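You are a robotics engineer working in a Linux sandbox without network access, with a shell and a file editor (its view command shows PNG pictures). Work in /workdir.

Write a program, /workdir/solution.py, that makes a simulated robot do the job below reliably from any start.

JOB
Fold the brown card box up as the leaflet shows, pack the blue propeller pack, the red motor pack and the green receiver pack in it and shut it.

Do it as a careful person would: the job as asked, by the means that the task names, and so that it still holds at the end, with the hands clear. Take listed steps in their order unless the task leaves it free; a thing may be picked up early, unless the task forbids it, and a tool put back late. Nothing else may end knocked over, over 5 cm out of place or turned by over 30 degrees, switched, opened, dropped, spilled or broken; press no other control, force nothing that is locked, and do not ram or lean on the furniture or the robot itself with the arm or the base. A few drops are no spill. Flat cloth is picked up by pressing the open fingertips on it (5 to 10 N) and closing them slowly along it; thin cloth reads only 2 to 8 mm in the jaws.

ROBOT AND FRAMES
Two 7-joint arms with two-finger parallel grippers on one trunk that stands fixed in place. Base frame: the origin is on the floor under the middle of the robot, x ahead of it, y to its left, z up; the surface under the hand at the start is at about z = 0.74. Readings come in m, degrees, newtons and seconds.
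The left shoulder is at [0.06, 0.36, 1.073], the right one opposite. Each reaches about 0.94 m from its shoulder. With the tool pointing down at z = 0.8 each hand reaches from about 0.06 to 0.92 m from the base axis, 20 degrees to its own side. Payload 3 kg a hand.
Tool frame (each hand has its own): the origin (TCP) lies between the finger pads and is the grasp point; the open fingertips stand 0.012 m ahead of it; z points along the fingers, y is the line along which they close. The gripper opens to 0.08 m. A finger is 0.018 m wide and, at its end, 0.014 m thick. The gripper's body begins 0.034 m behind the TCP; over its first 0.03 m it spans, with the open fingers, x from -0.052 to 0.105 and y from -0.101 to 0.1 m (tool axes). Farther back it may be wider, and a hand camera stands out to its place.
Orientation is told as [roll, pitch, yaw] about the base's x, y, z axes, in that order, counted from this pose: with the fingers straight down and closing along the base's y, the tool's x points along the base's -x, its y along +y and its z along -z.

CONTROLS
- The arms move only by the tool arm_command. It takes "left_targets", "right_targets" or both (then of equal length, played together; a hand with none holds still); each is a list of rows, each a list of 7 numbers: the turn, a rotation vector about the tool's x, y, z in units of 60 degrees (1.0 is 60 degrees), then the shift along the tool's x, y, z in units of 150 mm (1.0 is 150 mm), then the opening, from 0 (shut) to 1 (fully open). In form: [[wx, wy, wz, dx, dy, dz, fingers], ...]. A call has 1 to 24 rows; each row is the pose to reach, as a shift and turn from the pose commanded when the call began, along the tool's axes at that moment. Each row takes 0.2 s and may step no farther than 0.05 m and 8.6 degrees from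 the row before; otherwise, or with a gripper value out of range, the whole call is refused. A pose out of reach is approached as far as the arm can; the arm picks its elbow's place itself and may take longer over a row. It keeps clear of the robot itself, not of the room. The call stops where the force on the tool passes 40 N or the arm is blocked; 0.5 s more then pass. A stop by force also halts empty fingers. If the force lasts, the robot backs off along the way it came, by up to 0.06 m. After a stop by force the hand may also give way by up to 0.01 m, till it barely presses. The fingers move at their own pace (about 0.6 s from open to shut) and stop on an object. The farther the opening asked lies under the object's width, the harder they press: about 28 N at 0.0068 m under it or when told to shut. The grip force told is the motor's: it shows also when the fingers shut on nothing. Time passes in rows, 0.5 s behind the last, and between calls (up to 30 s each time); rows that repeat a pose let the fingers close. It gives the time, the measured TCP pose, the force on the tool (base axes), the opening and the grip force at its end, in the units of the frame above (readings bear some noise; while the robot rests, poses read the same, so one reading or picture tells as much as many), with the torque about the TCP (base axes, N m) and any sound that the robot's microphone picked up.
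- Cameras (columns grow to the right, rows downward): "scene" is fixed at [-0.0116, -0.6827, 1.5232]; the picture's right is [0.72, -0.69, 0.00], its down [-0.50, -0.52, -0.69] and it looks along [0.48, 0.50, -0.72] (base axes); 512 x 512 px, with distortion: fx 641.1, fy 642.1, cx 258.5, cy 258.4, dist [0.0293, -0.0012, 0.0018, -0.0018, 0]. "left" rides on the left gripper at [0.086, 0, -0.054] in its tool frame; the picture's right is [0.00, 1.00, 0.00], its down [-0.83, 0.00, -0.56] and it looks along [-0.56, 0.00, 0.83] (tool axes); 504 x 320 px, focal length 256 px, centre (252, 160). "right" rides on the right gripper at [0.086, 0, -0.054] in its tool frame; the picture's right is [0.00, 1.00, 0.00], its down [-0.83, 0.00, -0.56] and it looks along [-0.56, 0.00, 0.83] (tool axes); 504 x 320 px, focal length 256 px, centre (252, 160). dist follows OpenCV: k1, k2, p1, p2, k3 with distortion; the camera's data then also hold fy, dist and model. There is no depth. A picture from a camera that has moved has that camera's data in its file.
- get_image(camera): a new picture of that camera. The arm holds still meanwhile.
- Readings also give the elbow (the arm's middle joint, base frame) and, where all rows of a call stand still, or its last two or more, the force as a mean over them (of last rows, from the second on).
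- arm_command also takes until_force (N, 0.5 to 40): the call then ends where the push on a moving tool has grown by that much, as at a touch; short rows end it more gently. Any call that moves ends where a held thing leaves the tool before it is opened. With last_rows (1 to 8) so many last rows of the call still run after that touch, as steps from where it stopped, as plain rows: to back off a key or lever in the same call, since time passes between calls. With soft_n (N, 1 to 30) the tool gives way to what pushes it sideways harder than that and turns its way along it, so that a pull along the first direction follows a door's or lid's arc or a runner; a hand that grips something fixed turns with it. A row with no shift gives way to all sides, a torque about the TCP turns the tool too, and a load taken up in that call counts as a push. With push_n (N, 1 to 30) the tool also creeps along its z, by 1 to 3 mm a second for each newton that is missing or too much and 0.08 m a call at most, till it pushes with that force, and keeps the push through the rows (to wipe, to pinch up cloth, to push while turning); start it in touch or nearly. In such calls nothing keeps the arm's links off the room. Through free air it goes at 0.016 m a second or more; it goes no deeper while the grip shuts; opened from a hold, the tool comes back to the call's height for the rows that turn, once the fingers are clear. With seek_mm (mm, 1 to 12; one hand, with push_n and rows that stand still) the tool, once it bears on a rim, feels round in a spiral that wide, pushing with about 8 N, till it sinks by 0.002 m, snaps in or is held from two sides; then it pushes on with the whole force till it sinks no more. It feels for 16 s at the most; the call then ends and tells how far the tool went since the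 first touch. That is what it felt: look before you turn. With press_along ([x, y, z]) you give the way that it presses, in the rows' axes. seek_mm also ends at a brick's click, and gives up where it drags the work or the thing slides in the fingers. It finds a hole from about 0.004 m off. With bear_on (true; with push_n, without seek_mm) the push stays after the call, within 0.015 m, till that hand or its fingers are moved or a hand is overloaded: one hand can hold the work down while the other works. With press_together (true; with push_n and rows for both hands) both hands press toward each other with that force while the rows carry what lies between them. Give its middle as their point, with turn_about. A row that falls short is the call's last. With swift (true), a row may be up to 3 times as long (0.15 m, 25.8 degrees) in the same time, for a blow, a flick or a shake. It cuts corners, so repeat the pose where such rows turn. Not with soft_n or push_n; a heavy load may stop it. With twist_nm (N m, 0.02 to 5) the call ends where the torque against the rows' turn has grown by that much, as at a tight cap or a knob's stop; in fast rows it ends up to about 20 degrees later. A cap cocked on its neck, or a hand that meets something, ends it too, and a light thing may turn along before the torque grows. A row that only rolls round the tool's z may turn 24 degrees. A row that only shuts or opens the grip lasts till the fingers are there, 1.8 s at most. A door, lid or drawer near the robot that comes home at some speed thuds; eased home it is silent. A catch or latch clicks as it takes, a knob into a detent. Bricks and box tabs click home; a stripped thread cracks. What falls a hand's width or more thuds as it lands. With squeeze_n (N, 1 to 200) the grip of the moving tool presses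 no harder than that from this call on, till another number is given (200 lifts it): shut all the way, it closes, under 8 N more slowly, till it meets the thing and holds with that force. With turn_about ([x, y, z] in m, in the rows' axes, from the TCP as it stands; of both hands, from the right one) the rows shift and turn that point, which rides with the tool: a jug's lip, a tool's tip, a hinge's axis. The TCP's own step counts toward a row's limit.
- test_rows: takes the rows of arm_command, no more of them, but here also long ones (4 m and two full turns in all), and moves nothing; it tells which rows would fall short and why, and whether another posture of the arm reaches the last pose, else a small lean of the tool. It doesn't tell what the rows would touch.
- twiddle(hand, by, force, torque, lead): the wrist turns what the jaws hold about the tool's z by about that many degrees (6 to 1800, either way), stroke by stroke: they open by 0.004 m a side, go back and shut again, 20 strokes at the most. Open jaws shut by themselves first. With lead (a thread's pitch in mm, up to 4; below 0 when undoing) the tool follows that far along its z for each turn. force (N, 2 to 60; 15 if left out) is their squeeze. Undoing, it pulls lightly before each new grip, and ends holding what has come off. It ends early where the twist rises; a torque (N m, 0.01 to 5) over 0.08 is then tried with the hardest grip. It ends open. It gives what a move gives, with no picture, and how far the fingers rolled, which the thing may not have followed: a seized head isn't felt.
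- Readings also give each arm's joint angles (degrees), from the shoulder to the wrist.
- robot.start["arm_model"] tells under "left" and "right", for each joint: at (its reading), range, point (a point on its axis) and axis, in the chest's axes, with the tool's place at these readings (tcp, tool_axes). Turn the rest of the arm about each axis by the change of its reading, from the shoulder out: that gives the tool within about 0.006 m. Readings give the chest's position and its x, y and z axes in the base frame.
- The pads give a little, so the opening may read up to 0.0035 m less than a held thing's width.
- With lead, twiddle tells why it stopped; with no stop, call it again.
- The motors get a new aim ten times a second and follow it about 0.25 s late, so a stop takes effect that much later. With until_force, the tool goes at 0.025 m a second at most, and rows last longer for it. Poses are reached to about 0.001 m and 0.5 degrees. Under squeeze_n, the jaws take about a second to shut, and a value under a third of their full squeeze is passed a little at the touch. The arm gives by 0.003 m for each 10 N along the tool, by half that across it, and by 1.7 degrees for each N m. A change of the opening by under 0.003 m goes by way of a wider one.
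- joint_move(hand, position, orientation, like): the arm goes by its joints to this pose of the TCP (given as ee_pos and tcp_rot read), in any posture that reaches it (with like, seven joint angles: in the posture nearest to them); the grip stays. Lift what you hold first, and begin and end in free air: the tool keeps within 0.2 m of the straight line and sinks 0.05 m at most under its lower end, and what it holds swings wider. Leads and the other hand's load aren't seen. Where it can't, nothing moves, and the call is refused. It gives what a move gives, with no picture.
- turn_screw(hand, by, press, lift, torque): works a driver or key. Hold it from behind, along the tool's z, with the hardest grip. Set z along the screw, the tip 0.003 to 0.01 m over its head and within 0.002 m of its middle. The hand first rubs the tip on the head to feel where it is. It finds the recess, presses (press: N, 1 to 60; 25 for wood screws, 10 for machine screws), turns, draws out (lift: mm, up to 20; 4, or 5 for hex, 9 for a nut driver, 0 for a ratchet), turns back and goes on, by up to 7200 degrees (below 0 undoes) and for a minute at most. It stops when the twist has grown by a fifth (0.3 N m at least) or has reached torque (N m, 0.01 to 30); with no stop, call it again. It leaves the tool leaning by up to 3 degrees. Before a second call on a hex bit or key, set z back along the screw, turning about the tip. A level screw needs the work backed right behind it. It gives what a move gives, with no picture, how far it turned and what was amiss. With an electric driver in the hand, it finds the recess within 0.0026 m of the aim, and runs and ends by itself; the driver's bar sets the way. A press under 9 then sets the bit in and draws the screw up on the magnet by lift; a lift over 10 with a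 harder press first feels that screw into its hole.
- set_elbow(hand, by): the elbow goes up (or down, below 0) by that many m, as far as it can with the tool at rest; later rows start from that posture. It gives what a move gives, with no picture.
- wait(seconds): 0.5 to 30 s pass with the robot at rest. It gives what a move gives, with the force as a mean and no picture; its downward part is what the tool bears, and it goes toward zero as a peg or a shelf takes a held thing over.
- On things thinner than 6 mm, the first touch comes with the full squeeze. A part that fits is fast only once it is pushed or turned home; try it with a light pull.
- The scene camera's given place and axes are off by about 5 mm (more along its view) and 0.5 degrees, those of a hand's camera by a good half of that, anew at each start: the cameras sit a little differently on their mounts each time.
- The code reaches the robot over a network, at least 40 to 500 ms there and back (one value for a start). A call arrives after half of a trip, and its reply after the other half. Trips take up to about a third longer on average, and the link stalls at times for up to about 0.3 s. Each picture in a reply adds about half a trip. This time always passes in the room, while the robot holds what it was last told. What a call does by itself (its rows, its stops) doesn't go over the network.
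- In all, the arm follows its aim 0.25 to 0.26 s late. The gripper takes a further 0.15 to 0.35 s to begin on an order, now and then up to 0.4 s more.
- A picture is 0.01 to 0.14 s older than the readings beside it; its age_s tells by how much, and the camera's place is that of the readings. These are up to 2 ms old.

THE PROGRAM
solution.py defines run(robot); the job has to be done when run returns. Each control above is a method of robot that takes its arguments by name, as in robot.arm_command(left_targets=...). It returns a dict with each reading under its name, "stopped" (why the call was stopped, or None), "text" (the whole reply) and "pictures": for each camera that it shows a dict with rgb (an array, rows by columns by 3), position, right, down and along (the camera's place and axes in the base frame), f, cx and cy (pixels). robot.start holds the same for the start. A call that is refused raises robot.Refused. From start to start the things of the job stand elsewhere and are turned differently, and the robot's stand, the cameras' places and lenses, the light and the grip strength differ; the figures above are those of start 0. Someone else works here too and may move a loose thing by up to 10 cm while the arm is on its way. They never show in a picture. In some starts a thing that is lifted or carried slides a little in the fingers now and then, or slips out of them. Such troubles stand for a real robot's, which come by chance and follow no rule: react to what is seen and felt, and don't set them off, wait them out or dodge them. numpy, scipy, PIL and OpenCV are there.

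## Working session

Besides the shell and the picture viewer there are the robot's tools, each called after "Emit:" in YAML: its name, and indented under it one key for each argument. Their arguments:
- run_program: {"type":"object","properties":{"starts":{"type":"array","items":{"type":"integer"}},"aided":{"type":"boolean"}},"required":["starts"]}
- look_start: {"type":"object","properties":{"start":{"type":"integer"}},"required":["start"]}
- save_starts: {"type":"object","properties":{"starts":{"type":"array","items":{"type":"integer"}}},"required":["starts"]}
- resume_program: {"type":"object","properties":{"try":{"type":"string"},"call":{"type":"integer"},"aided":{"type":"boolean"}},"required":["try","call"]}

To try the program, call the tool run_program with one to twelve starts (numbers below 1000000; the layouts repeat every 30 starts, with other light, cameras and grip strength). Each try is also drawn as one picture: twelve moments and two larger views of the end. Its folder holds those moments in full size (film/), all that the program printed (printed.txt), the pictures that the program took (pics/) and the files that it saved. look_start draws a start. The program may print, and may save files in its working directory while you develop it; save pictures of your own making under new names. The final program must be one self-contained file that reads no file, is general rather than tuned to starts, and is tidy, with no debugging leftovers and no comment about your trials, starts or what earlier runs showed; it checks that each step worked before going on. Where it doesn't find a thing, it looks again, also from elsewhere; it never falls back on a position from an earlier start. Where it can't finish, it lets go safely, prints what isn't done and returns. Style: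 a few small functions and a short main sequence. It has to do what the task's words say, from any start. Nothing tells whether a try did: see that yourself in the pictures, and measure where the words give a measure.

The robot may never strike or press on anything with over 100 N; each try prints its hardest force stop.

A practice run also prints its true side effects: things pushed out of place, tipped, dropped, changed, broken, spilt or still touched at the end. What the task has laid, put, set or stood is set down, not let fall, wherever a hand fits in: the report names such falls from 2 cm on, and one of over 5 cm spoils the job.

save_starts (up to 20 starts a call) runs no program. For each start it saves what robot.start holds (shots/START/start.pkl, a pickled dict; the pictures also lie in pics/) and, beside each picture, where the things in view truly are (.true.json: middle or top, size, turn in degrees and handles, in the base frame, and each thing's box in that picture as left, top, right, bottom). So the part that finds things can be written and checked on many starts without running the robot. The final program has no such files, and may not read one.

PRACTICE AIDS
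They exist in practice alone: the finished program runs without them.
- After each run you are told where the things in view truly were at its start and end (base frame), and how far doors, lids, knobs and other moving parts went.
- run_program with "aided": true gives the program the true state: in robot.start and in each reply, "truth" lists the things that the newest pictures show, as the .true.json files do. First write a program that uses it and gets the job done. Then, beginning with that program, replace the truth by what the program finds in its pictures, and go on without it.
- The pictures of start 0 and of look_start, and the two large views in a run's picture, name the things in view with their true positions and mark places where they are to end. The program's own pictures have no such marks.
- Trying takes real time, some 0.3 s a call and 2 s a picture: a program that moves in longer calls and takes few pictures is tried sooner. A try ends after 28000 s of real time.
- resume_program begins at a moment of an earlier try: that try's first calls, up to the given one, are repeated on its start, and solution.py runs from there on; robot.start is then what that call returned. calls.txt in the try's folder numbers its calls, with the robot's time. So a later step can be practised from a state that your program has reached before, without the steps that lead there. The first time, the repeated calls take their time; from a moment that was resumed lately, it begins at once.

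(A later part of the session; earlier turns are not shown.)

```bash
cd /workdir; cat dev/lib.py; echo ------; cat dev/lib3.py; echo ------; cat src/t2.py; echo -----; cat dev/vis.py; cat dev/out.sh
```

```text
import numpy as np, cv2, json
from scipy.spatial.transform import Rotation as Rot, Slerp
np.set_printoptions(precision=4,suppress=True,linewidth=200)
R0=np.diag([-1.,1,-1])
def rpy(r=0,p=0,y=0): return Rot.from_euler('xyz',[r,p,y],degrees=True).as_matrix()@R0
def rz(a): return Rot.from_euler('z',a,degrees=True).as_matrix()
def rx(a): return Rot.from_euler('x',a,degrees=True).as_matrix()
def ry(a): return Rot.from_euler('y',a,degrees=True).as_matrix()
V=lambda *a: np.array(a,float)
class Bot:
    def __init__(s,robot):
        s.r=robot; s.last=robot.start; s.cmd={}; s.grip={}; s.truth={}; s.n=0
        for h in('left','right'):
            s.cmd[h]=s.pose(h); s.grip[h]=min(1,max(0,s.last[h+'_gripper_width']/0.08))
        s.take(robot.start)
    def take(s,rep):
        if 'left_ee_pos' in rep: s.last=rep
        t=rep.get('truth')
        if t:
            if isinstance(t,dict): t=t.get('things',t)
            s.fresh={x['name'].replace('brown card box ','') for x in t}
            for x in t: s.truth[x['name'].replace('brown card box ','')]=x
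        return rep
    def pose(s,h): return V(*s.last[h+'_ee_pos']),rpy(*s.last[h+'_tcp_rot'])
    def force(s,h): return V(*s.last.get(h+'_mean force',s.last[h+'_ft_force']))
    def path(s,h,wps,step=0.04,turn=8.):
        p,R=s.cmd[h]; g=s.grip[h]; out=[]
        for w in wps:
            q=p if w[0] is None else np.array(w[0],float); Q=R if len(w)<2 or w[1] is None else w[1]
            if len(w)>2 and w[2] is not None: g=w[2]
            rv=Rot.from_matrix(R.T@Q).as_rotvec()
            n=max(1,int(np.ceil(max(np.linalg.norm(q-p)/step,np.degrees(np.linalg.norm(rv))/turn)-1e-6)))
            for i in range(1,n+1): out.append((p+(q-p)*i/n,R@Rot.from_rotvec(rv*i/n).as_matrix(),g))
            p,R=q,Q
        return out
    def rows(s,h,ps):
        p,R=s.cmd[h]
        return [[*map(float,np.degrees(Rot.from_matrix(R.T@Q).as_rotvec())/60),*map(float,R.T@(q-p)/0.15),float(g)] for q,Q,g in ps]
    def play(s,paths,**kw):
        n=max(map(len,paths.values()))
        paths={h:p+[p[-1]]*(n-len(p)) for h,p in paths.items()}
        for i in range(0,n,24):
            rep=s.take(s.r.arm_command(**{h+'_targets':s.rows(h,p[i:i+24]) for h,p in paths.items()},**kw)); s.n+=1
            for h,p in paths.items():
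                q,Q,g=p[i:i+24][-1]; s.grip[h]=g
                s.cmd[h]=(q,Q)
                if rep['stopped'] or 'push_n' in kw or "out of reach" in rep["text"]: s.cmd[h]=s.pose(h)
            if rep['stopped']: print('  stop:',rep['stopped'][11:75]) if 'as was asked' not in rep['stopped'] else None; break
        return rep
    def go(s,h,*wps,step=0.04,turn=8.,**kw): return s.play({h:s.path(h,wps,step,turn)},**kw)
    def both(s,l,r,step=0.04,turn=8.,**kw): return s.play({'left':s.path('left',l,step,turn),'right':s.path('right',r,step,turn)},**kw)
    def look(s,c):
        s.n+=1; return s.take(s.r.get_image(camera=c))['pictures'][c]
    def ang(s): return ' '.join(''.join(w[0] for w in k.split())+'=%.0f'%v['now'] for k,v in s.truth.items() if 'now' in v and abs(v['now'])>0.9 and k in s.fresh)
    def frame(s):
        t=s.truth['brown card box']; 
        a=t['yaw']+180
        M={'brown card box':(0,0),'left side':(71.5,0),'right side':(-71.5,0),'front wall':(0,86.6),'back wall':(0,-86.6)}
        if abs(s.truth.get('back wall',{'now':9})['now'])<3: M['lid']=(0,-137.5)
        if abs(s.truth.get('front wall',{'now':9})['now'])<3: M['wall top']=(0,137.5)
        k=[n for n in M if n in s.fresh]
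        A=np.array([complex(*M[n]) for n in k])/1000; B=np.array([complex(*s.truth[n].get('pivot',s.truth[n]['centre'])[:2]) for n in k])
        if len(k)>=4: a=np.degrees(np.angle(np.sum((B-B.mean())*np.conj(A-A.mean()))))
        c=B.mean()-A.mean()*np.exp(1j*np.radians(a))
        s.o=V(c.real,c.imag,0.74); s.a=(a+180)%360-180; s.R=rz(s.a)
    def P(s,x,y,z): return s.o+s.R@V(x,y,z)/1000
    def tip(s,x,y,z,R,g=None,at=(0,0,12)):
        Q=s.R@R
        return (s.P(x,y,z)-Q@V(*at)/1000,Q,g)
    def where(s,h,at=(0,0,12)):
        p,R=s.pose(h); return np.round(s.R.T@(p+R@V(*at)/1000-s.o)*1000,1)
    def rep(s,tag=''):
        t=s.truth['brown card box']
        extra=[l for l in s.last['text'].split('\n') if not l.startswith(('left_','right_','chest','clock','left joints','right joints','stop'))]
        print(f"[{s.n}] {tag} L",s.where('left'),np.round(s.R.T@s.force('left'),1),'R',s.where('right'),np.round(s.R.T@s.force('right'),1),'box',np.round(s.R.T@(V(*t['centre'])-s.o)*1000),t['yaw'],t['tilt'],s.ang(),extra or '')
    def fix(s,h,w,tol=0.0004,n=3):
        # go to a pose and take out what is left of the error
        s.go(h,w); 
        for i in range(n):
            e=w[0]-s.pose(h)[0]
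            if np.linalg.norm(e)<tol: break
            s.go(h,(s.cmd[h][0]+e,None))
        return np.round((s.cmd[h][0]-s.pose(h)[0])*1000,1)
    def press(s,h,x,y,R,n=12,g=None,z=3):
        s.go(h,s.tip(x,y,z+25,R,g)); s.go(h,s.tip(x,y,z+4,R,g),step=0.008); s.go(h,s.tip(x,y,z-4,R),step=0.0008,until_force=2)
        s.go(h,*[(None,)]*3,push_n=n,bear_on=True)
    def drag(s,h,x,y,d,turn=0,R=None,n=14):
        R=rpy(0,0,0) if R is None else R
        s.go(h,s.tip(x,y,30,R,1)); s.go(h,s.tip(x,y,7,R,1),step=0.008)
        s.go(h,s.tip(x,y,0,R,1),step=0.0008,until_force=2)
        s.go(h,*[(None,)]*3,push_n=n)
        p,Q=s.cmd[h]
        s.go(h,(p+V(*d,0),rz(turn)@Q),step=0.004,turn=1.5,push_n=n)
        s.go(h,(s.cmd[h][0]+V(0,0,0.03),None)); s.frame(); print('drag ->',s.o,s.a)
    def fix2(s,W,tol=0.0004,n=3):
        s.play({h:s.path(h,[w]) for h,w in W.items()})
        for i in range(n):
            E={h:w[0]-s.pose(h)[0] for h,w in W.items()}
            if max(map(np.linalg.norm,E.values()))<tol: break
            s.play({h:s.path(h,[(s.cmd[h][0]+e,None)]) for h,e in E.items()})
H=[(None,)]*2
SG={'left':1,'right':-1}
def up(b,h,d): return (b.cmd[h][0]+V(0,0,d),None)
def place(b):
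    b.frame(); foot=b.truth['box leaflet']['centre'][0]-0.0965
    b.go('right',b.tip(0,0,200,rpy(0,0,0)))
    for k in range(4):
        b.look('right'); b.frame()
        d=foot-0.163-b.o[0]; print('place',b.o,b.a,d)
        if abs(d)<0.007 and abs(b.a)<2.5: break
        b.drag('right',0,-30,(d*1.17,0),-b.a)
        b.go('right',b.tip(0,0,200,rpy(0,0,0)))

def T(b,h,x,z,lean=0,y=0):
    s=SG[h]; return b.tip(s*x,y,z,rpy(0,s*lean,0),0,(s*9,0,12))
def squeeze(b,X,Z,n):
    b.fix2({h:T(b,h,X[h],Z[h]) for h in SG},tol=0.0008); b.rep('down')
    for k in range(16):
        f=(b.R.T@(b.force('left')-b.force('right')))[0]/2
        if f>n: break
        st=np.clip((n+2-f)/4000,0.0007,0.002)
        d={h:b.R@V(-s*st,0,0)+V(0,0,0.6*(0.74+Z[h]/1000-b.pose(h)[0][2]+0.012)) for h,s in SG.items()}
        b.play({h:b.path(h,[(b.cmd[h][0]+d[h],None)]+H) for h in d})
    b.rep(f'in {k}')
def arcs(b,A,n):
    W={}
    for h,(a0,a1) in A.items():
        p,Q=b.cmd[h]; r=np.radians(np.linspace(a0,a1,n+1))
        W[h]=b.path(h,[(p+b.R@V(-SG[h]*51*(np.cos(r[0])-np.cos(a)),0,51*(np.sin(a)-np.sin(r[0])))/1000,Q) for a in r[1:]]+H)
    b.play(W); b.rep(f'arc {A}')


def overfold(b,h,lean,last):
    pts=[T(b,h,89,39,lean*0.35)]
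    for a in range(90,last+1,9):
        r=np.radians(a); pts.append(T(b,h,70+42*np.cos(r)+1.5*np.sin(r),1.5+42*np.sin(r)-1.5*np.cos(r),lean*min(1,0.55+(a-90)/100)))
    for i in range(0,len(pts),3):
        b.go(h,*pts[i:i+3],*H,step=0.005,turn=3); b.rep(f'{h} {i}')
def sides(b,last=135):
    L,R='left','right'
    b.go(R,T(b,R,128,60))
    b.go(L,b.tip(100,200,120,rpy(),0),T(b,L,128,60))
    b.both([T(b,L,128,6)],[T(b,R,128,6)],step=0.015)
    squeeze(b,{L:126,R:126},{L:1.1,R:1.1},23)
    arcs(b,{L:(0,28),R:(0,28)},16)
    b.both([T(b,L,128,14),T(b,L,128,4)],[T(b,R,128,14),T(b,R,128,5)],step=0.005); b.rep('released')
    squeeze(b,{L:124,R:124},{L:3,R:3},12)
    arcs(b,{L:(13,36),R:(13,54)},18)
    x=b.where(L,(9,0,12))[0]-71.5-51*np.cos(np.radians(39))-1; print('shift',x); b.o=b.P(x,0,0)
    overfold(b,R,18,last)
    b.both([T(b,L,126,18),T(b,L,126,9)],[T(b,R,60,42,14),T(b,R,98,42,5)],step=0.008); b.rep('released')
    b.go(R,T(b,R,98,9.5,3),T(b,R,76,9.5,3),step=0.008)
    squeeze(b,{L:122,R:74},{L:8,R:9.5},7)
    arcs(b,{L:(19,56)},16)
    x=b.where(R,(-9,0,12))[0]+72; print('shift',x); b.o=b.P(x,0,0)
    overfold(b,L,26,last)
    b.go(L,T(b,L,60,42,20),T(b,L,100,42,0),step=0.008); b.rep('released')
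    b.go(R,T(b,R,95,9.5),step=0.008)
    b.both([up(b,L,.08)],[up(b,R,.08)]); b.rep('done')
def ear(b,h,sx,sy,last=140,z=33):
    def at(a,z=z,out=0):
        a=np.radians(a); d=V(-sx*np.sin(a),sy*np.cos(a)); n=V(sx*np.cos(a),sy*np.sin(a))
        c=V(sx*71.5,sy*83.3)+44*d+(1.5+out+9*abs(n[0])+14*abs(n[1]))*n
        return b.tip(*c,z,rpy(),0)
    b.go(h,at(0,85,24)); b.go(h,at(0,z,24),step=0.02)
    b.go(h,at(0),*H,step=0.008); b.rep(f'ear {sx} {sy} 0')
    for A in (range(10,50,10),range(50,100,10),range(100,last+1,10)):
        b.go(h,*[at(a) for a in A],*H); b.rep(f'   {A[-1]}')
    b.go(h,*[at(a) for a in range(last-15,80,-15)],at(85,85)); b.rep('   off')
def ears(b):
    L,R='left','right'
    b.look('scene'); b.frame()
    b.press(L,0,172,rpy(0,0,-90),22,1); b.rep('hold')
    ear(b,R,1,-1); ear(b,R,-1,-1)
    b.go(L,up(b,L,0.08)); b.look('scene'); b.frame()
    b.go(R,b.tip(0,-180,100,rpy(0,0,90),1))
    b.press(R,0,-180,rpy(0,0,90),22,1); b.rep('hold')
    ear(b,L,1,1); ear(b,L,-1,1)
def sync(b,h): b.cmd[h]=b.pose(h)
def lift(b,h,d=0.06):
    b.go(h,up(b,h,d),*H); sync(b,h)
def hold_ears(b):
    R='right'; Q=rpy(0,0,90); y=-97
    b.go(R,b.tip(0,y,95,Q,1)); b.fix(R,b.tip(0,y,68,Q,1),0.001)
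    for z,g in((61,.95),(58,.8),(54.5,.64),(50.5,.49),(47.5,.38),(45,.28)):
        b.go(R,b.tip(0,y,z,Q,g),*H); b.rep(f'ears {z}')
    b.go(R,*[(None,)]*5,push_n=25,bear_on=True); b.rep('bear')
def edge(b,h,y,z,n,sy=1):
    Q=rpy(); F=lambda y,z:b.tip(0,y,z,Q,0,(0,-14*sy,12))
    b.go(h,F(y,z+25)); b.go(h,F(y,z+5),step=0.008); b.go(h,F(y,z+1),*H,step=0.0015)
    for k in range(20):
        f=sy*(b.R.T@b.force(h))[1]
        if f>n: break
        st=np.clip((n+1-f)/4000,0.0006,0.0016)
        b.go(h,(b.cmd[h][0]+b.R@V(0,-sy*st,0)+V(0,0,0.6*(0.752+z/1000-b.pose(h)[0][2])),None),*H)
    b.rep(f'edge {k}')
def swing(b,h,r,A,sy=1):
    p,Q=b.cmd[h]; a0=np.radians(A[0][0])
    for B in A:
        b.go(h,*[(p+b.R@V(0,sy*r*(np.cos(a)-np.cos(a0)),r*(np.sin(a)-np.sin(a0)))/1000,Q) for a in np.radians(B)],*H); b.rep(f'swing {B[-1]}')

def curl(f,t,i,L=49.6):
    a=np.radians(np.cumsum([f,t,i])); l=V(51,6.9,L); return V(86.5+l@np.cos(a),1.5+l@np.sin(a))
def follow(b,h,S):
    p,Q=b.cmd[h]; c0=curl(*S[0][0])
    for B in S:
        b.go(h,*[(p+b.R@V(0,*(curl(*a)-c0))/1000,Q) for a in B],*H,step=0.008); b.rep(f'curl {B[-1]}')

def edge2(b,h,y,z,n,Q,at,sy=1):
    F=lambda y,z:b.tip(0,y,z,Q,0,at)
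    b.go(h,F(y,z+25)); b.go(h,F(y,z+5),step=0.008); b.go(h,F(y,z+1),*H,step=0.0015)
    for k in range(20):
        f=sy*(b.R.T@b.force(h))[1]
        if f>n: break
        st=np.clip((n+1-f)/4000,0.0006,0.0016)
        b.go(h,(b.cmd[h][0]+b.R@V(0,-sy*st,0)+V(0,0,0.6*(0.752+z/1000-b.pose(h)[0][2])),None),*H)
    b.rep(f'edge {k}')
def polar(b,h,r0,a0,S,sy=1):
    p,Q=b.cmd[h]; c=lambda r,a:V(0,sy*r*np.cos(np.radians(a)),r*np.sin(np.radians(a)))
    for B in S:
        b.go(h,*[(p+b.R@(c(r,a)-c(r0,a0))/1000,Q) for r,a in B],*H,step=0.008); b.rep(f'polar {B[-1]}')

def touch(b,h,w,n=1.5):
    p,Q,g=w
    b.go(h,(p+V(0,0,0.02),Q,g)); b.go(h,(p+V(0,0,0.004),Q,g),step=0.008)
    b.go(h,(p-V(0,0,0.004),Q,g),step=0.0007,until_force=n)
def A(a0,a1,r0,r1,n=5): return list(zip(np.linspace(r0,r1,n+1)[1:].round(1).tolist(),np.linspace(a0,a1,n+1)[1:].round(1).tolist()))
def hold_base(b,y=-30):
    R='right'; Q=rpy(0,0,90)
    b.go(R,b.tip(0,y,100,Q,1)); touch(b,R,b.tip(0,y,3,Q,1))
    b.go(R,*[(None,)]*6,push_n=22,bear_on=True); b.rep('bear')

def lean_in(b,h,d,n,far=0.012):
    d=b.R@V(*d); f=0; p0=b.cmd[h][0]
    for k in range(6):
        left=far-(b.cmd[h][0]-p0)@d
        if left<0.0005: break
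        if f<1.5: b.go(h,(b.cmd[h][0]+d*left,None),step=0.0006,until_force=n-2)
        else: b.go(h,(b.cmd[h][0]+d*(n-f)/4000,None))
        b.go(h,*[(None,)]*3); f=-b.force(h)@d; b.rep('lean')
        if f>n-1: break
    return f

def lean_in(b,h,d,n,z,far=0.012):
    d=b.R@V(*d); f=0; p0=b.cmd[h][0]
    for k in range(14):
        if (b.cmd[h][0]-p0)@d>far: break
        e=z-b.pose(h)[0][2]; dz=0.6*e if e>0 else 0.4*min(0,e+0.0003)
        st=np.clip((n+1-f)/4000,0.0005,0.002)
        p=b.cmd[h][0]
        b.go(h,(p+d*st+V(0,0,dz),None),*H,step=0.0011); f=-b.force(h)@d; b.rep('lean')
        if f>n: break
    return f

def raise_front(b):
    L='left'; at=(-9,0,12); Q=lambda lean=0:rx(-lean)@rpy(0,0,-90)
    F=lambda y,z,lean=0:b.tip(0,y,z,Q(lean),0,at)
    C=lambda r,a,dz=0,lean=0:F(86.5+r*np.cos(np.radians(a)),1.5+r*np.sin(np.radians(a))+dz,lean)
    touch(b,L,F(199,0)); b.rep('table')
    z=b.pose(L)[0][2]+0.0007; b.go(L,up(b,L,0.0008))
    assert lean_in(b,L,(0,-1,0),6,z)>5
    polar(b,L,56.5,0,[A(0,15,56.5,56.4)+A(15,30,56.4,56)+A(30,42,56,55.5,4)+A(42,52,55.5,55,4)])
    b.go(L,F(192,32),F(200,16),F(200,6),F(188,9),*H,step=0.008); b.rep('regrip')
    for B in (A(15,25,103,100),A(25,40,100,99),A(40,55,99,99)):
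        b.go(L,*[C(r,a,-12,max(0,a-25)*0.5) for r,a in B],*H,step=0.008); b.rep(f'up {B[-1]}')
    for B in (A(50,70,89,89),A(70,90,89,89),A(90,104,89,89)):
        b.go(L,*[C(r,a,0,15+(a-50)*0.2) for r,a in B],*H,step=0.008); b.rep(f'up {B[-1]}')
    b.go(L,*[C(89,a,0,25) for a in(90,75,60)],F(165,50,25),F(150,28,25),*H,step=0.012); b.rep('released'); b.look('left')
    for B in (A(38,70,43,43),A(70,95,43,43),A(95,115,43,43)):
        b.go(L,*[C(r,a,0,25) for r,a in B],*H,step=0.008); b.rep(f'low {B[-1]}')
    b.go(L,*[C(43,a,0,25) for a in(100,85,70,55)],F(165,35,25),F(175,80,0),*H,step=0.012); b.look('left'); b.rep('released')
def roll(b):
    L='left'; Q=rpy()
    # back corner of the leading finger at (y,z), opening w
    F=lambda y,z,w=40:b.tip(0,y+14+w/2,z,Q,w/80)
    b.go(L,F(155,75)); b.look('left'); b.rep('ready')
    for P in ([(120,72)],[(100,72)],[(80,72)],[(60,70)],[(45,63)],[(38,54)],[(36,45)],[(37,35)],[(39,25)],[(42,17,34)],[(50,15,26)],[(56,15,20)],[(60,15,16)],[(63,15,12)],[(70,15,0)]):
        b.go(L,*[F(*p) for p in P],*H,*H,step=0.005); b.rep(f'roll {P[-1]} {b.last["left_gripper_width"]}')
    b.look('left')
    b.go(L,F(54,15,30),*H,*H); b.rep('open')
    b.go(L,F(54,90,30)); b.look('left'); b.rep('up')

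def raise_front(b):
    L='left'; at=(-9,0,12); Q=lambda lean=0:rx(-lean)@rpy(0,0,-90)
    F=lambda y,z,lean=0:b.tip(0,y,z,Q(lean),0,at)
    C=lambda r,a,dz=0,lean=0:F(86.5+r*np.cos(np.radians(a)),1.5+r*np.sin(np.radians(a))+dz,lean)
    touch(b,L,F(199,0)); b.rep('table')
    z=b.pose(L)[0][2]+0.0007; b.go(L,up(b,L,0.0008))
    assert lean_in(b,L,(0,-1,0),6,z)>5
    polar(b,L,56.5,0,[A(0,15,56.5,56.4)+A(15,30,56.4,56)+A(30,42,56,55.5,4)+A(42,52,55.5,55,4)])
    b.go(L,F(192,32),F(200,16),F(200,6),F(188,9),*H,step=0.008); b.rep('regrip')
    b.go(L,*[C(r,a,-12,max(0,a-25)*0.5) for r,a in A(15,25,103,100)+A(25,40,100,99)+A(40,55,99,99)],*H,step=0.008); b.rep('up')
    b.go(L,*[C(r,a,0,15+(a-50)*0.2) for r,a in A(50,114,89,89,14)],*H,step=0.008); b.rep('up')
    b.go(L,*[C(92,a,0,25) for a in(100,85,70,55)],F(170,70,20),F(175,80,0),*H,step=0.015); b.rep('released')
def hold_ears(b):
    R='right'; Q=rpy(0,0,90); y=-96
    b.go(R,b.tip(0,y,95,Q,1)); b.fix(R,b.tip(0,y,68,Q,1),0.001)
    for z,g in((61,.95),(58,.8),(54.5,.64),(50.5,.49),(47.5,.38),(45,.3)):
        b.go(R,b.tip(0,y,z,Q,g),*H); b.rep(f'ears {z}')
    b.go(R,*[(None,)]*5,push_n=14,bear_on=True); b.rep('bear')
def roll(b):
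    L='left'; Q=rpy()
    F=lambda y,z,w=48:b.tip(0,y+14+w/2,z,Q,w/80)
    C=lambda y,z,S:[(y+r*np.cos(np.radians(a)),z+r*np.sin(np.radians(a))) for r,a in S]
    b.go(L,F(165,75)); b.look('left'); b.rep('ready')
    for P in (C(86.5,1.5,A(45,65,99,95)),C(86.5,1.5,A(65,85,95,92)),C(86.5,1.5,A(85,107,92,88)),C(83,54,A(125,155,38.5,40)),C(83,54,A(155,180,40,40)),
              [(38,45,48)],[(37,35,44)],[(38,26,41)],[(42,19,36)],[(50,18,26)],[(57,18,18)],[(62,18,12)],[(69,18,0)]):
        b.go(L,*[F(*p) for p in P],*H,*H,step=0.008); b.rep(f'roll {np.round(P[-1])} {b.last["left_gripper_width"]}')
    b.look('left')
    b.go(L,F(54,18,30),*H,*H); b.rep('open')
    b.go(L,F(54,120,30)); b.look('left'); b.rep('up')

def front_over(b):
    L,R='left','right'; Q=rpy(0,0,90); y=-96
    F=lambda y,z,w=48:b.tip(0,y+14+w/2,z,rpy(),w/80)
    C=lambda y,z,S:[(y+r*np.cos(np.radians(a)),z+r*np.sin(np.radians(a))) for r,a in S]
    b.both([F(165,82)],[b.tip(0,y,95,Q,1)]); b.fix(R,b.tip(0,y,68,Q,1),0.001)
    b.go(L,F(143,82),step=0.01)
    for (z,g),a in zip(((61,.95),(58,.8),(54.5,.64),(50.5,.49),(47.5,.38),(45,.3)),(55,60,66,72,78,84)):
        b.both([F(*C(86.5,1.5,[(98-(a-55)*0.2,a)])[0])]+H,[b.tip(0,y,z,Q,g)]+H); b.rep(f'ears {z}')
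    b.go(R,*[(None,)]*5,push_n=14,bear_on=True); b.rep('bear')
    for P in (C(86.5,1.5,A(84,107,92,89)),C(83,54,A(125,155,39.5,41)),C(83,54,A(155,180,41,41)),
              [(38,45,48)],[(37,35,44)],[(38,26,41)],[(42,20,36)],[(50,19,26)],[(57,20,18)],[(62,21,12)],[(69,21,0)]):
        b.go(L,*[F(*p) for p in P],*H,*H,step=0.008); b.rep(f'roll {np.round(P[-1])} {b.last["left_gripper_width"]}')
    for k in range(5):
        b.go(L,up(b,L,-0.002),*H,step=0.001); b.rep('seat')
        if b.force(L)[2]>22: break
    b.look('left')
    b.go(L,(None,None,0.35),*H,*H); b.rep('open')
    b.go(L,F(54,120,30)); b.look('left'); b.rep('up')

def front_over(b):
    L,R='left','right'; Q=rpy(0,0,90); y=-96
    F=lambda y,z,w=60:b.tip(0,y+14+w/2,z,rpy(),w/80)
    C=lambda y,z,S:[(y+r*np.cos(np.radians(a)),z+r*np.sin(np.radians(a))) for r,a in S]
    b.both([F(165,82)],[b.tip(0,y,95,Q,1)]); b.fix(R,b.tip(0,y,68,Q,1),0.001)
    b.go(L,F(143,82),step=0.01)
    for (z,g),a in zip(((61,.95),(58,.8),(54.5,.64),(50.5,.49),(47.5,.38),(45,.3)),(55,60,66,72,78,84)):
        b.both([F(*C(86.5,1.5,[(98-(a-55)*0.2,a)])[0])]+H,[b.tip(0,y,z,Q,g)]+H); b.rep(f'ears {z}')
    b.go(R,*[(None,)]*5,push_n=14,bear_on=True); b.rep('bear')
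    for P in (C(86.5,1.5,A(84,107,92,91)),C(83,54,A(125,150,41,48)),[(33,71),(26,65),(23,60)]):
        b.go(L,*[F(*p) for p in P],*H,step=0.008); b.rep(f'roll {np.round(P[-1])} {b.last["left_gripper_width"]}')
    def G(ya,z,lean,yb=88,g=None):
        l=np.radians(lean); w=(yb-ya)*np.cos(l)+(54-z)*np.sin(l)
        return b.tip(0,ya,z,rx(lean)@rpy(),w/80 if g is None else g,(0,-w/2,12))
    for a in ((38,49,0,97),(41,42,0,95),(47.5,33.5,8,93),(55.5,28,16,91),(64.5,26,22,89),(69,27,22,88),(78,30,22,88,0),(78,30,22,88,0),(78,30,16,88,0),(78,29,10,88,0),(78,27,0,88,0)):
        b.go(L,G(*a),*H,*H,step=0.005,turn=3); b.rep(f'in {a} {b.last["left_gripper_width"]}')
    for k in range(5):
        b.go(L,up(b,L,-0.002),*H,step=0.001); b.rep('seat')
        if b.force(L)[2]>22: break
    b.look('left')
    b.go(L,(None,None,0.35),*H,*H); b.rep('open')
    b.go(L,F(54,120,30)); b.look('left'); b.rep('up')
------

def raise_front(b):
    L='left'; at=(-9,0,12); Q=lambda lean=0:rx(-lean)@rpy(0,0,-90)
    F=lambda y,z,lean=0:b.tip(0,y,z,Q(lean),0,at)
    C=lambda r,a,dz=0,lean=0:F(86.5+r*np.cos(np.radians(a)),1.5+r*np.sin(np.radians(a))+dz,lean)
    z=touch(b,L,F(199,0)); b.rep('table')
    assert lean_in(b,L,(0,-1,0),6,z)>5
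    polar(b,L,49.6,0,[A(0,15,49.6,49.4),A(15,30,49.4,49),A(30,42,49,48.5,4),A(42,54,48.5,48,4)])
    b.go(L,F(190,32),F(199,16),F(199,7),F(187,10),*H,step=0.008); b.rep('regrip')
    for B in (A(15,25,102,98),A(25,40,98,97),A(40,55,97,97)):
        b.go(L,*[C(r,a,-12,max(0,a-25)*0.5) for r,a in B],*H,step=0.008); b.rep('up')
    b.go(L,*[C(r,a,0,15+(a-50)*0.2) for r,a in A(50,85,87,86,7)],*H,step=0.008); b.rep('up')
    b.go(L,*[C(r,a,0,15+(a-50)*0.2) for r,a in A(85,116,86,85,7)],*H,step=0.008); b.rep('up')
    b.go(L,*[C(90,a,0,25) for a in(100,85,70,55)],F(170,70,20),F(175,80,0),*H,step=0.015); b.rep('released')

def chain(f,t,i,a):
    r=np.radians(np.cumsum([f,t,i])); l=V(51,6.9,a)
    return V(86.5+l@np.cos(r)+1.5*np.sin(r[2]),1.5+l@np.sin(r)-1.5*np.cos(r[2]))
def front_over(b):
    L,R='left','right'; Q=rpy(0,0,90); y=-96
    F=lambda y,z,w=60:b.tip(0,y+14+w/2,z,rpy(),w/80)
    C=lambda y,z,S:[(y+r*np.cos(np.radians(a)),z+r*np.sin(np.radians(a))) for r,a in S]
    b.both([F(165,82)],[b.tip(0,y,95,Q,1)]); b.fix(R,b.tip(0,y,68,Q,1),0.001)
    b.go(L,F(143,80),step=0.01)
    for (z,g),a in zip(((61,.95),(58,.8),(54.5,.64),(50.5,.49),(47.5,.38),(45,.3)),(55,61,68,75,82,90)):
        b.both([F(*C(86.5,1.5,[(96-(a-55)*0.2,a)])[0])]+H,[b.tip(0,y,z,Q,g)]+H); b.rep(f'ears {z}')
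    b.go(R,*[(None,)]*5,push_n=14,bear_on=True); b.rep('bear')
    for P in ([(75,90),(62,89)],[(50,87),(40,83)],[(31,76),(26,68)],[(24,61),(24,56)]):
        b.go(L,*[F(*p) for p in P],*H,step=0.008); b.rep(f'roll {np.round(P[-1])} {b.last["left_gripper_width"]}')
    def G(ya,z,lean,yb=88,g=None):
        l=np.radians(lean); w=(yb-ya)*np.cos(l)+18*np.sin(l)
        return b.tip(0,ya,z,rx(lean)@rpy(),w/80 if g is None else g,(0,-w/2,12))
    for a in ((40.5,48,0,97),(44,41,0,95),(49,34,3,93),(55.5,28,6,91),(62,24,8,90),(67,23,8,89),(71,23.5,6,89),(75,24,3,88),(78,24.5,0,88),(78,24.5,-2,88,0)):
        b.go(L,G(*a),*H,*H,step=0.005,turn=3); b.rep(f'in {a} {b.last["left_gripper_width"]}')
    for k in range(5):
        b.go(L,up(b,L,-0.002),*H,step=0.001); b.rep('seat')
        if b.force(L)[2]>22: break
    b.look('left')
    b.go(L,(None,None,0.35),*H,*H); b.rep('open')
    b.go(L,F(54,120,30)); b.look('left'); b.rep('up')

def resync(b,h,w):
    p,Q=w[:2]; e=Rot.from_matrix(Q@R0.T).as_euler('xyz',degrees=True)
    rep=b.take(b.r.joint_move(hand=h,position=list(map(float,p)),orientation=list(map(float,e)),like=b.last[h+'_joint angles']))
    b.cmd[h]=(p,Q); b.rep('resync'); print('   err',(b.pose(h)[0]-p)*1000,rep['clock'],rep['stopped'])
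def bear(b,h,x,y,z,Q,g,n=22):
    b.go(h,b.tip(x,y,z+40,Q,g)); b.go(h,b.tip(x,y,z+4,Q,g),step=0.012)
    b.go(h,b.tip(x,y,z-2,Q,g),step=0.0008); b.rep('down')
    b.go(h,b.tip(x,y,z-n*0.3,Q,g),*H,step=0.0015); b.rep('bear')
def front_over(b):
    L,R='left','right'; Q=rpy(0,0,90); y=-96
    F=lambda y,z,w=60:b.tip(0,y+14+w/2,z,rpy(),w/80)
    C=lambda y,z,S:[(y+r*np.cos(np.radians(a)),z+r*np.sin(np.radians(a))) for r,a in S]
    b.both([F(165,82)],[b.tip(0,y,95,Q,1)]); b.both([F(143,80)],[b.tip(0,y,68,Q,1)],step=0.01)
    for (z,g),a in zip(((61,.95),(58,.8),(54.5,.64),(50.5,.49),(47.5,.38),(44,.3)),(55,61,68,75,82,90)):
        b.both([F(*C(86.5,1.5,[(96-(a-55)*0.2,a)])[0])]+H,[b.tip(0,y,z,Q,g)]+H); b.rep(f'ears {z}')
    for P in ([(75,90),(62,89)],[(50,87),(40,83)],[(31,76),(26,68)],[(25,61),(25,56)]):
        b.go(L,*[F(*p) for p in P],*H,step=0.008); b.rep(f'roll {np.round(P[-1])} {b.last["left_gripper_width"]}')
    G=lambda ya,yb,z:b.tip(0,(ya+yb)/2,z,rpy(),(yb-ya)/80)
    for a in ((41.5,95,48),(45,93,41),(50,91,35),(56.5,90,30),(64,89,28),(71,89,28),(77.5,88.5,28)):
        r=b.go(L,G(*a),*H,*H,step=0.005,turn=3); b.rep(f'in {a} {b.last["left_gripper_width"]}')
        if r['stopped']: print(r['text'])
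    b.go(L,G(77.5,88.5,14),*H,step=0.004); b.rep('slide')
    for z in (12,10,8,6,4,2):
        b.go(L,G(77.5,88.5,z),*H,step=0.001); b.rep(f'seat {z}')
        if b.force(L)[2]>22: break
    b.look('left')
    b.go(L,(None,None,0.35),*H,*H); b.rep('open')
    b.go(L,F(54,120,30)); b.look('left'); b.rep('up')

def touch(b,h,w):
    p,Q,g=w; p=V(p[0],p[1],0.74+0.0012-(Q@V(0,0,0.012))[2]) if abs(Q[2,2])>0.9999 else p
    b.go(h,(p+V(0,0,0.02),Q,g)); b.go(h,(p+V(0,0,0.004),Q,g),step=0.008)
    b.go(h,(p,Q,g),*H,step=0.001); return p[2]
------
def probe(arms,hand,hinge,yaw,length,name,squeeze,bias,angles,pin=9,tilt=0,twist=0):
    spy=arms.robot; spy.quiet=True
    def jaws(x, z, lean, pace=40, gap=72):
        return hinge.tip(x, 0, z, yaw+twist, gap, (lean, tilt), (0, -np.sign(yaw) * gap / 2), pace)
    def say(t):
        p=arms.pose(hand); o=hinge.local(p.place+p.axes@(0,-np.sign(yaw)*p.gap/2,12)); a=spy.truth[name]['now']; r=arms.reading
        print(f"  {t}: pad {o} gap {p.gap:.1f}/{r[hand+'_gripper_force']:.0f} F{hinge.axes.T@arms.force(hand)} a={a:.1f} over={3+length*np.sin(np.radians(a))-o[2]:.1f}",spy.ang()); return a
    print('probe',name,squeeze,bias,tilt,twist)
    arms.go(hand, arms.above(hand), *[jaws(length + 7, z, 4, pace) for z, pace in ((60, 40), (20, 40), (3, 9), (-1, 1.2))], jaws(length - 3, -1, 4, 1), rest=1, squeeze_n=200); say('in')
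    arms.go(hand, jaws(length - 3, -pin, 2.5, 1.5), rest=1); say('pin')
    arms.go(hand, arms.shifted(hand, gap=0), rest=3, squeeze_n=squeeze); say('squeeze')
    felt = arms.pose(hand)
    hinge = hinge.sub(hinge.local(felt.place + 12 * felt.axes[:, 2])[0] + felt.gap / 2 - length, 0)
    heel=vec(length - felt.gap - 14, CARD); top=0
    for angle in angles:
        edge = polar(length, angle) + (0, 0.5); chord = edge - heel
        lean = -np.degrees(np.arctan2(chord[1], chord[0])); p=jaws(edge[0] - bias, edge[1] - pin, lean, gap=np.linalg.norm(chord) - 14)
        arms.go(hand,p._replace(gap=0),rest=1); a=say(angle)
        if a<top-2 or arms.pose(hand).gap<felt.gap-15: break
        top=a
    arms.go(hand,p._replace(gap=p.gap+3),rest=2); arms.go(hand,arms.shifted(hand,hinge.axes@(3,0,12),pace=5),arms.above(hand,50)); a=say('off'); spy.quiet=False
    return a>5
def run(robot):
    arms=Arms(Spy(robot)); box=true_box(arms,'scene','left')
    arms.aim['right']=box.tip(0,-125,3+3.3-9,90,80,(0,-22))
    A=(3,6,9,12,15,18,22,28,35)
    for y,kw in ((20,dict(squeeze=24,bias=3)),(20,dict(squeeze=8,bias=2)),(20,dict(squeeze=14,bias=3,tilt=12)),(118,dict(squeeze=14,bias=2))):
        if probe(arms,'left',box.sub(SIDE_X,y),-90,WALL-1.5*(y>90),'left side',angles=A,**kw): break
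        box=true_box(arms,'left')
-----
import numpy as np, cv2, json
from PIL import Image
def load(f):
    c=json.load(open(f.replace('.png','.json')))
    c={k:(np.array(v) if isinstance(v,list) else v) for k,v in c.items()}
    c['rgb']=np.array(Image.open(f).convert('RGB')); return c
def project(c,P):
    d=np.asarray(P)-c['position']; z=d@c['along']; x=d@c['right']/z; y=d@c['down']/z
    if 'dist' in c:
        k1,k2,p1,p2,k3=c['dist']; r=x*x+y*y; q=1+k1*r+k2*r*r+k3*r**3
        x,y=x*q+2*p1*x*y+p2*(r+2*x*x),y*q+p1*(r+2*y*y)+2*p2*x*y
    return np.stack([c['cx']+c['f']*x,c['cy']+c.get('fy',c['f'])*y],-1),z
def top(c,o,yaw,xr,yr,res,z):
    # picture: up=+x, left=+y
    xs=np.arange(xr[1],xr[0],-res); ys=np.arange(yr[1],yr[0],-res)
    X,Y=np.meshgrid(xs,ys,indexing='ij'); a=np.radians(yaw)
    P=np.stack([o[0]+X*np.cos(a)-Y*np.sin(a),o[1]+X*np.sin(a)+Y*np.cos(a),0*X+z],-1)
    uv,zz=project(c,P); uv[zz<0.01]=-10
    return cv2.remap(c['rgb'],uv[...,0].astype('f4'),uv[...,1].astype('f4'),cv2.INTER_CUBIC)
d=$(ls -d /workdir/runs/* | tail -1); cat $d/printed.txt
```

View /workdir/start0/pics/000_scene.png

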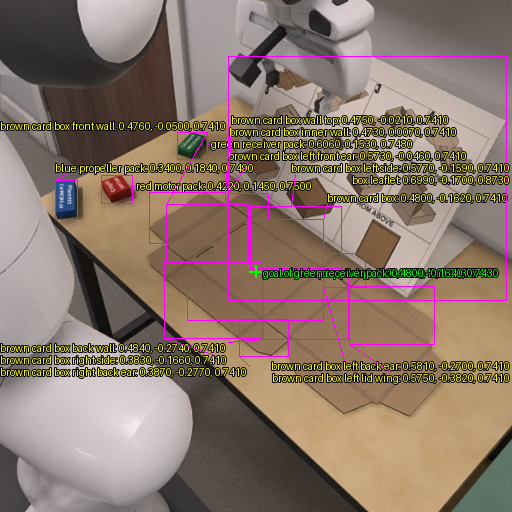

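```bash
cd /workdir; cut -c1-200 runs/053_start5/printed.txt | head -70; echo; cut -c1-200 runs/051_start5/printed.txt | head -50; cat dev/mock.py
```

```text
[1] true_box:326 look scene 
[2] true_box:326 look left 
frame [ 415.6 -136.6  740. ] -0.2
probe left side 24 3 0 0
  in: pad [50.9  0.2  1.1] gap 72.4/2 F[5.2 1.5 4.1] a=0.0 over=1.9 
  pin: pad [51.   0.1  0.7] gap 71.7/0 F[ 0.8  4.5 17.7] a=0.0 over=2.3 
  squeeze: pad [46.1  2.2  1.5] gap 46.9/18 F[14.   3.4 15.3] a=1.0 over=2.4 l=1 ls=1
  3: pad [40.9 -0.7  3.3] gap 29.8/0 F[-1.1  6.1 17.4] a=0.0 over=-0.3 l=1
  off: pad [49.2 -2.5 57.6] gap 49.9/0 F[-0.6  1.  -0.9] a=0.0 over=-54.6 
[9] true_box:326 look left 
frame [ 412.9 -137.7  740. ] 0.8
probe left side 8 2 0 0
  in: pad [48.6 -1.1  8. ] gap 72.3/0 F[ 0.3 -0.1 -0.1] a=0.0 over=-5.0 
  pin: pad [49.  -1.6  3.1] gap 72.0/0 F[-1.2  3.6  7.7] a=-0.1 over=-0.2 
  squeeze: pad [14.  -1.1  3.3] gap 0.1/1 F[3.4 1.  5. ] a=-0.0 over=-0.3 
  3: pad [48.6 -1.9  3.4] gap 0.1/0 F[-0.1  0.5  0.2] a=-0.0 over=-0.4 
  6: pad [49.1 -1.9  6. ] gap 0.1/0 F[-0.6  0.2  0.3] a=0.0 over=-3.0 
  9: pad [48.5 -2.1  8.7] gap 0.1/0 F[-0.5  0.3  0.1] a=0.0 over=-5.7 
  12: pad [46.9 -1.9 11.6] gap 0.1/1 F[-0.4 -0.6  4.2] a=0.0 over=-8.6 
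  15: pad [45.4 -2.7 22. ] gap 0.1/0 F[ 0.9  2.8 22.5] a=0.0 over=-19.0 
Traceback (most recent call last):
  File "solution.py", line 374, in run
    if probe(arms,'left',box.sub(SIDE_X,y),-90,WALL-1.5*(y>90),'left side',angles=A,**kw): break
       ~~~~~^^^^^^^^^^^^^^^^^^^^^^^^^^^^^^^^^^^^^^^^^^^^^^^^^^^^^^^^^^^^^^^^^^^^^^^^^^^^^
  File "solution.py", line 364, in probe
    arms.go(hand,p._replace(gap=0),rest=1); a=say(angle)
    ~~~~~~~^^^^^^^^^^^^^^^^^^^^^^^^^^^^^^^
  File "solution.py", line 92, in go
    self.both(**{hand: poses}, **options)
    ~~~~~~~~~^^^^^^^^^^^^^^^^^^^^^^^^^^^^
  File "solution.py", line 89, in both
    raise Trouble(f"a move was stopped: {why}")
<run_path>.Trouble: a move was stopped: stopped in row 2 (left hand): the force on the tool passed its limit at 54 N (the readings are from after the stop); the commanded pose is now the measured one

[1] true_box:312 look left 
frame [ 415.6 -136.6  740. ] -0.2
[2] crack:176 L[86.5 40.2  3.1] g72.2/2 F[5.1 1.3 4.1] T[ 0.1 -0.2  0. ] rF[-3.  2. 28.] box[ 0. -0.  1.] 0 t0  
[3] crack:178 L[86.6 39.9  1.9] g71.4/1 F[ 2.   4.6 17.2] T[ 0.1  0.1 -0. ] rF[-2.  3. 27.] box[ 0. -0.  1.] 0 t0  
[4] crack:179 L[88.1 39.8  1.9] g67.8/12 F[ 4.4  4.3 16.9] T[0.1 0.4 0. ] rF[-2.  2. 28.] box[ 0. -0.  1.] 0 t0  
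[5] crack:189 L[81.4 39.2 20.4] g62.9/0 F[ 7.1  0.8 15.9] T[ 0.   0.4 -0. ] rF[-2.  2. 28.] box[ 0. -0.  1.] 0 t0  
[6] crack:190 L[80.7 39.6 24.5] g64.8/0 F[ 0.4  0.3 -0.4] T[ 0. -0.  0.] rF[-3.  2. 29.] box[ 0. -0.  1.] 0 t0  
[7] crease:204 L[101.1  40.9   7. ] g49.9/0 F[-0.7  0.3  0. ] T[ 0.  0. -0.] rF[-1.  2. 28.] box[ 0. -0.  1.] 0 t0  
[8] crease:206 L[85.4 41.3 23.3] g49.9/0 F[ 0.  -0.2  0.2] T[-0.  0. -0.] rF[-2.  2. 28.] box[ 0. -0.  1.] 0 t0  
[9] crease:206 L[65.2 40.9 37.4] g49.9/0 F[-0.1 -0.  -0.1] T[ 0.  0. -0.] rF[-2.  2. 28.] box[ 0. -0.  1.] 0 t0  
[10] crease:206 L[42.  40.8 40.8] g49.9/0 F[-0.2 -0.1  0.1] T[0. 0. 0.] rF[-2.  2. 28.] box[ 0. -0.  1.] 0 t0  
[11] crease:206 L[24.3 40.  33.7] g49.9/0 F[-0.  -0.1 -0.2] T[-0.  0.  0.] rF[-2.  2. 28.] box[ 0. -0.  1.] 0 t0  
[12] crease:206 L[12.3 39.8 19.1] g49.9/0 F[-0.1  0.2  0.1] T[ 0. -0. -0.] rF[-3.  2. 28.] box[ 0. -0.  1.] 0 t0  
[13] crease:207 L[56.5 41.7 90.3] g49.9/0 F[-0.3  0.7  0.7] T[0. 0. 0.] rF[-3.  2. 29.] box[ 0. -0.  1.] 0 t0  
[14] crack:176 L[-85.1  40.2   0.8] g72.6/3 F[-5.1  2.8  1.7] T[ 0.   0.1 -0.1] rF[-1.  2. 29.] box[ 0. -0.  1.] 0 t0 l=1 
[15] crack:178 L[-84.7  40.    0.5] g72.5/3 F[-9.6  8.5 22.8] T[ 0.1 -0.7  0.1] rF[-1.  2. 27.] box[ 0. -0.  1.] 0 t0 l=1 
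[16] crack:179 L[-84.6  39.9   0.4] g72.2/13 F[-9.2  8.4 22.5] T[ 0.1 -0.6  0. ] rF[-1.  1. 27.] box[ 1. -1.  1.] 0 t0 l=1 
[17] crack:189 L[-77.7  39.4  18.9] g66.9/0 F[-14.7   6.9  23. ] T[ 0.1 -0.6 -0. ] rF[ 0. -1. 27.] box[ 2. -1.  1.] -1 t0 rs=40 
[18] crack:190 L[-76.5  39.8  24.3] g68.7/0 F[-0.   0.6  0.7] T[ 0.  0. -0.] rF[-0. -0. 28.] box[ 2. -1.  1.] -1 t0 rs=16 
[19] crease:204 L[-99.5  39.9   5.9] g50.6/0 F[-0.4 -0.  -0.3] T[0. 0. 0.] rF[-1.  0. 27.] box[ 2. -1.  1.] -1 t0 rs=16 
[20] crease:206 L[-85.4  40.5  21.5] g51.5/3 F[-6.2  0.9 -0.1] T[-0.   0.  -0.1] rF[-0.  0. 28.] box[ 2. -1.  2.] -1 t0 rs=34 
[21] crease:206 L[-64.8  39.8  37.1] g51.2/3 F[-5.3  1.   2.2] T[-0.   0.1 -0. ] rF[-0. -0. 28.] box[ 3. -1.  1.] -1 t0 rs=65 
[22] crease:206 L[-42.2  39.7  40.8] g51.2/2 F[-3.9 -1.6  0.1] T[-0.  0. -0.] rF[-0.  0. 28.] box[ 3. -1.  1.] -1 t0 rs=92 
[23] crease:206 L[-23.9  39.3  34.4] g50.8/1 F[-2.9 -0.6  5. ] T[-0.   0.2 -0. ] rF[-0. -0. 27.] box[ 3. -1.  1.] -1 t0 rbe=-22 rs=121 
[24] crease:206 L[-12.7  38.8  24.6] g51.6/4 F[-10.2   1.8  15.8] T[ 0.   0.5 -0.1] rF[ 1. -0. 27.] box[ 3. -1.  1.] -1 t0 rbe=-37 rfe=-11 rs=143 
[25] crease:207 L[-55.5  41.4  90.5] g50.4/0 F[0.5 0.3 0.2] T[ 0.  0. -0.] rF[-1. -1. 28.] box[ 3. -1.  2.] -1 t0 rbe=-16 rfe=-3 rs=75 
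[26] run:338 look right rbe=-16 rfe=-3 rs=75
[27] run:338 look scene l=1 rbe=-16 rfe=-3 rs=75
[28] run:339 L[-55.4  41.2  90.4] g50.4/0 F[-0.2 -0.   0. ] T[-0. -0. -0.] rF[-0.  0. 28.] box[ 3. -1.  2.] -1 t0 l=1 rbe=-16 rfe=-3 rs=75 
[29] true_box:312 look left l=1 rbe=-16 rfe=-3 rs=75
frame [ 418.6 -138.   740. ] -1.0
[30] fold_ear:225 L[-99.  119.8  34.5] g0.0/26 F[-0.7  0.2  0.8] T[-0. -0. -0.] rF[-0. -0. 29.] box[0. 0. 2.] -0 t0 rbe=-16 rs=74 
[31] fold_ear:226 L[-60.9  95.2  34.5] g47.6/0 F[-1.1 -0.  -0.6] T[-0.  0. -0.] rF[  2. -10.  27.] box[ 5. -5.  2.] -2 t0 lbe=1 rbe=-16 fw=-1 iw=1 rfe=82 rs=81 
[32] fold_ear:228 L[-66.4  45.8  34.6] g12.8/0 F[-0.5  0.6 -0.2] T[ 0. -0.  0.] rF[ 2. -9. 27.] box[ 5. -5.  2.] -2 t0 lbe=1 rbe=-16 fw=-2 iw=1 rfe=169 rs=83 
[33] fold_ear:229 L[-64.1 103.3  80.1] g46.7/0 F[-0.1  0.3  0.7] T[ 0.1 -0.  -0. ] rF[ 3. -9. 26.] box[ 5. -5.  2.] -2 t0 lbe=1 rbe=-16 fw=-2 iw=1 rfe=90 rs=75 
[34] fold_ear:225 L[ 99.5 120.4  37.1] g0.0/23 F[-0.2  0.2  0. ] T[-0. -0.  0.] rF[ 2. -8. 28.] box[ 5. -5.  2.] -2 t0 lbe=1 rbe=-16 fw=-2 iw=1 
[35] fold_ear:226 L[64.3 96.  34.6] g47.1/0 F[ 0.9  0.4 -0.6] T[-0. -0. -0.] rF[ 2. -8. 27.] box[ 5. -5.  2.] -2 t0 lbe=1 rbe=-16 fw=-2 iw=1 rfe=90 
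[36] fold_ear:228 L[67.1 46.6 35.9] g13.0/0 F[-0.3 -0.  -0.1] T[0. 0. 0.] rF[ 2. -8. 28.] box[ 5. -5.  2.] -2 t0 lbe=1 rbe=-16 fw=-2 rfe=90 
[37] fold_ear:229 L[ 64.4 103.8  81.2] g47.2/0 F[-0.1 -0.5  0.5] T[ 0.   0.  -0.1] rF[ 3. -8. 27.] box[ 5. -5.  2.] -2 t0 lbe=1 rbe=-16 fw=-2 iw=1 rfe=90 
[38] hold:144 R[   0.6 -127.1    6.5] g80.2/1 F[-0.1  0.4  2.1] T[-0.   0.1 -0. ] box[ 3. -4.  2.] -2 t0 lbe=1 rbe=-16 fw=-2 iw=1 rfe=90 ['stops so far: 1, the hardest at 40 N', 'stopped in row 2 (rig
Traceback (most recent call last):
  File "solution.py", line 340, in run
    fold_ears(arms,box)
    ~~~~~~~~~^^^^^^^^^^
  File "solution.py", line 237, in fold_ears
    hold(arms, box, "right", -240)
"""kinematic dry run: python3 dev/mock.py tN.py [layouts]"""
import sys,json,glob,pickle,os
sys.path[:0]=['/workdir/dev']
from kin import *
from multiprocessing import Pool
src=''.join(open('/workdir/src/'+f).read() for f in('motion.py','fold.py','debug.py',sys.argv[1])); exec(compile(src,'sol','exec'))
def layout(s):
    T={}
    for f in glob.glob(f'/workdir/shots/{s}/pics/*.true.json'):
        t=json.load(open(f)); t=t.get('things',t) if isinstance(t,dict) else t
        for x in t: T[x['name'].replace('brown card box ','')]=x
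    return T
class Any:
    def __matmul__(s,o): return 15.
    def __getitem__(s,o): return 15.
class Mock(Arms):
    def __init__(s,n):
        st=pickle.load(open(f'/workdir/shots/{n}/start.pkl','rb')); s.reading=st; s.truth=layout(n); s.robot=s
        s.aim={h:Arms.pose(s,h) for h in HANDS}; s.q={h:np.array(st[h+'_joint angles']) for h in HANDS}; s.log={}; s.rows=0; s.calls=0
        s.S={h:spheres(h,s.q[h]) for h in HANDS}; s.fake=vec(0,0,0)
        t=s.truth['brown card box']; s.box=Frame(*1000*vec(*t['centre'][:2]),t['yaw']%360-180)
        s.leaf=vec(*s.truth['box leaflet']['centre']); s.foot=1000*s.leaf[0]-96.5
    def pose(s,h): return s.aim[h]
    def force(s,h): return Any()
    def look(s,c): pass
    def move(s,rest=0,**kw):
        fr=sys._getframe(1); names=[]
        while fr and fr.f_code.co_filename=='sol' or fr.f_code.co_name=='go':
            if fr.f_code.co_name not in('go','dry','both','each'): names.append(fr.f_code.co_name)
            fr=fr.f_back
        tag='/'.join(names[::-1][:2])+getattr(s,'tag','')
        P={h:s.between(h,p) for h,p in kw.items() if h in HANDS}; n=max(map(len,P.values())); s.rows+=n+rest; s.calls+=(n+rest+23)//24
        last={h:s.aim[h] for h in P}
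        for i in range(n):
            cur={h:p[min(i,len(p)-1)] for h,p in P.items()}
            if i<n-1 and all(np.linalg.norm(cur[h].place-last[h].place)<25 and np.abs(cur[h].axes-last[h].axes).max()<0.15 for h in P): continue
            last=cur; m=s.log.setdefault(tag,{})
            def note(k,v,w=''):
                if v<m.get(k,(1e9,))[0]: m[k]=(round(v),w)
            for h,p in cur.items():
                s.q[h],e=ik(h,p.place/1000,p.axes,s.q[h],it=12); s.S[h]=spheres(h,s.q[h],p.gap/80)
                lo,hi=np.array(M[h]['range']).T; mg=np.minimum(s.q[h]-lo,hi-s.q[h]); mg[3]=min(mg[3],(s.q[h][3]-25)/2)
                note('joint',mg.min() if e<0.002 else -1000*e,f'{h[0]}{mg.argmin()+1}')
                C=np.array([x[1] for x in s.S[h]]); r=np.array([x[2] for x in s.S[h]])
                d=np.maximum((s.foot/1000-C[:,0])*0.866+(C[:,2]-0.74)*0.5,np.maximum(np.abs(C[:,1]-s.leaf[1])-0.21,C[:,2]-1.005))-r
                note('leaf',1000*d.min(),h[0]+s.S[h][d.argmin()][0])
                d=np.maximum(s.leaf[0]-0.04-C[:,0],np.abs(C[:,2]-1.24)-0.05)-r; note('shelf',1000*d.min(),h[0]+s.S[h][d.argmin()][0])
            c=clear(s.S['left'],s.S['right']); note('arms',c[0],c[1]+'-'+c[2])
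        s.aim.update({h:p[-1] for h,p in P.items()})
def one(n):
    a=Mock(n); dry(a); return n,a.log,a.rows,a.calls
if __name__=='__main__':
    N=[int(x) for x in sys.argv[2:]] or range(30)
    with Pool(2) as p: out=p.map(one,N)
    print('rows',out[0][2],'calls',out[0][3])
    for tag in dict.fromkeys(t for o in out for t in o[1]):
        line=tag.ljust(34)
        for k,lim in(('arms',30),('joint',4),('leaf',10),('shelf',20)):
            v=sorted((o[1][tag][k][0],o[0],o[1][tag][k][1]) for o in out if tag in o[1]); bad=[x[1] for x in v if x[0]<lim]
            line+=f" {k} {v[0][0]}@{v[0][1]}:{v[0][2]}"+(f" BAD{bad}" if bad else '')
        print(line)
```

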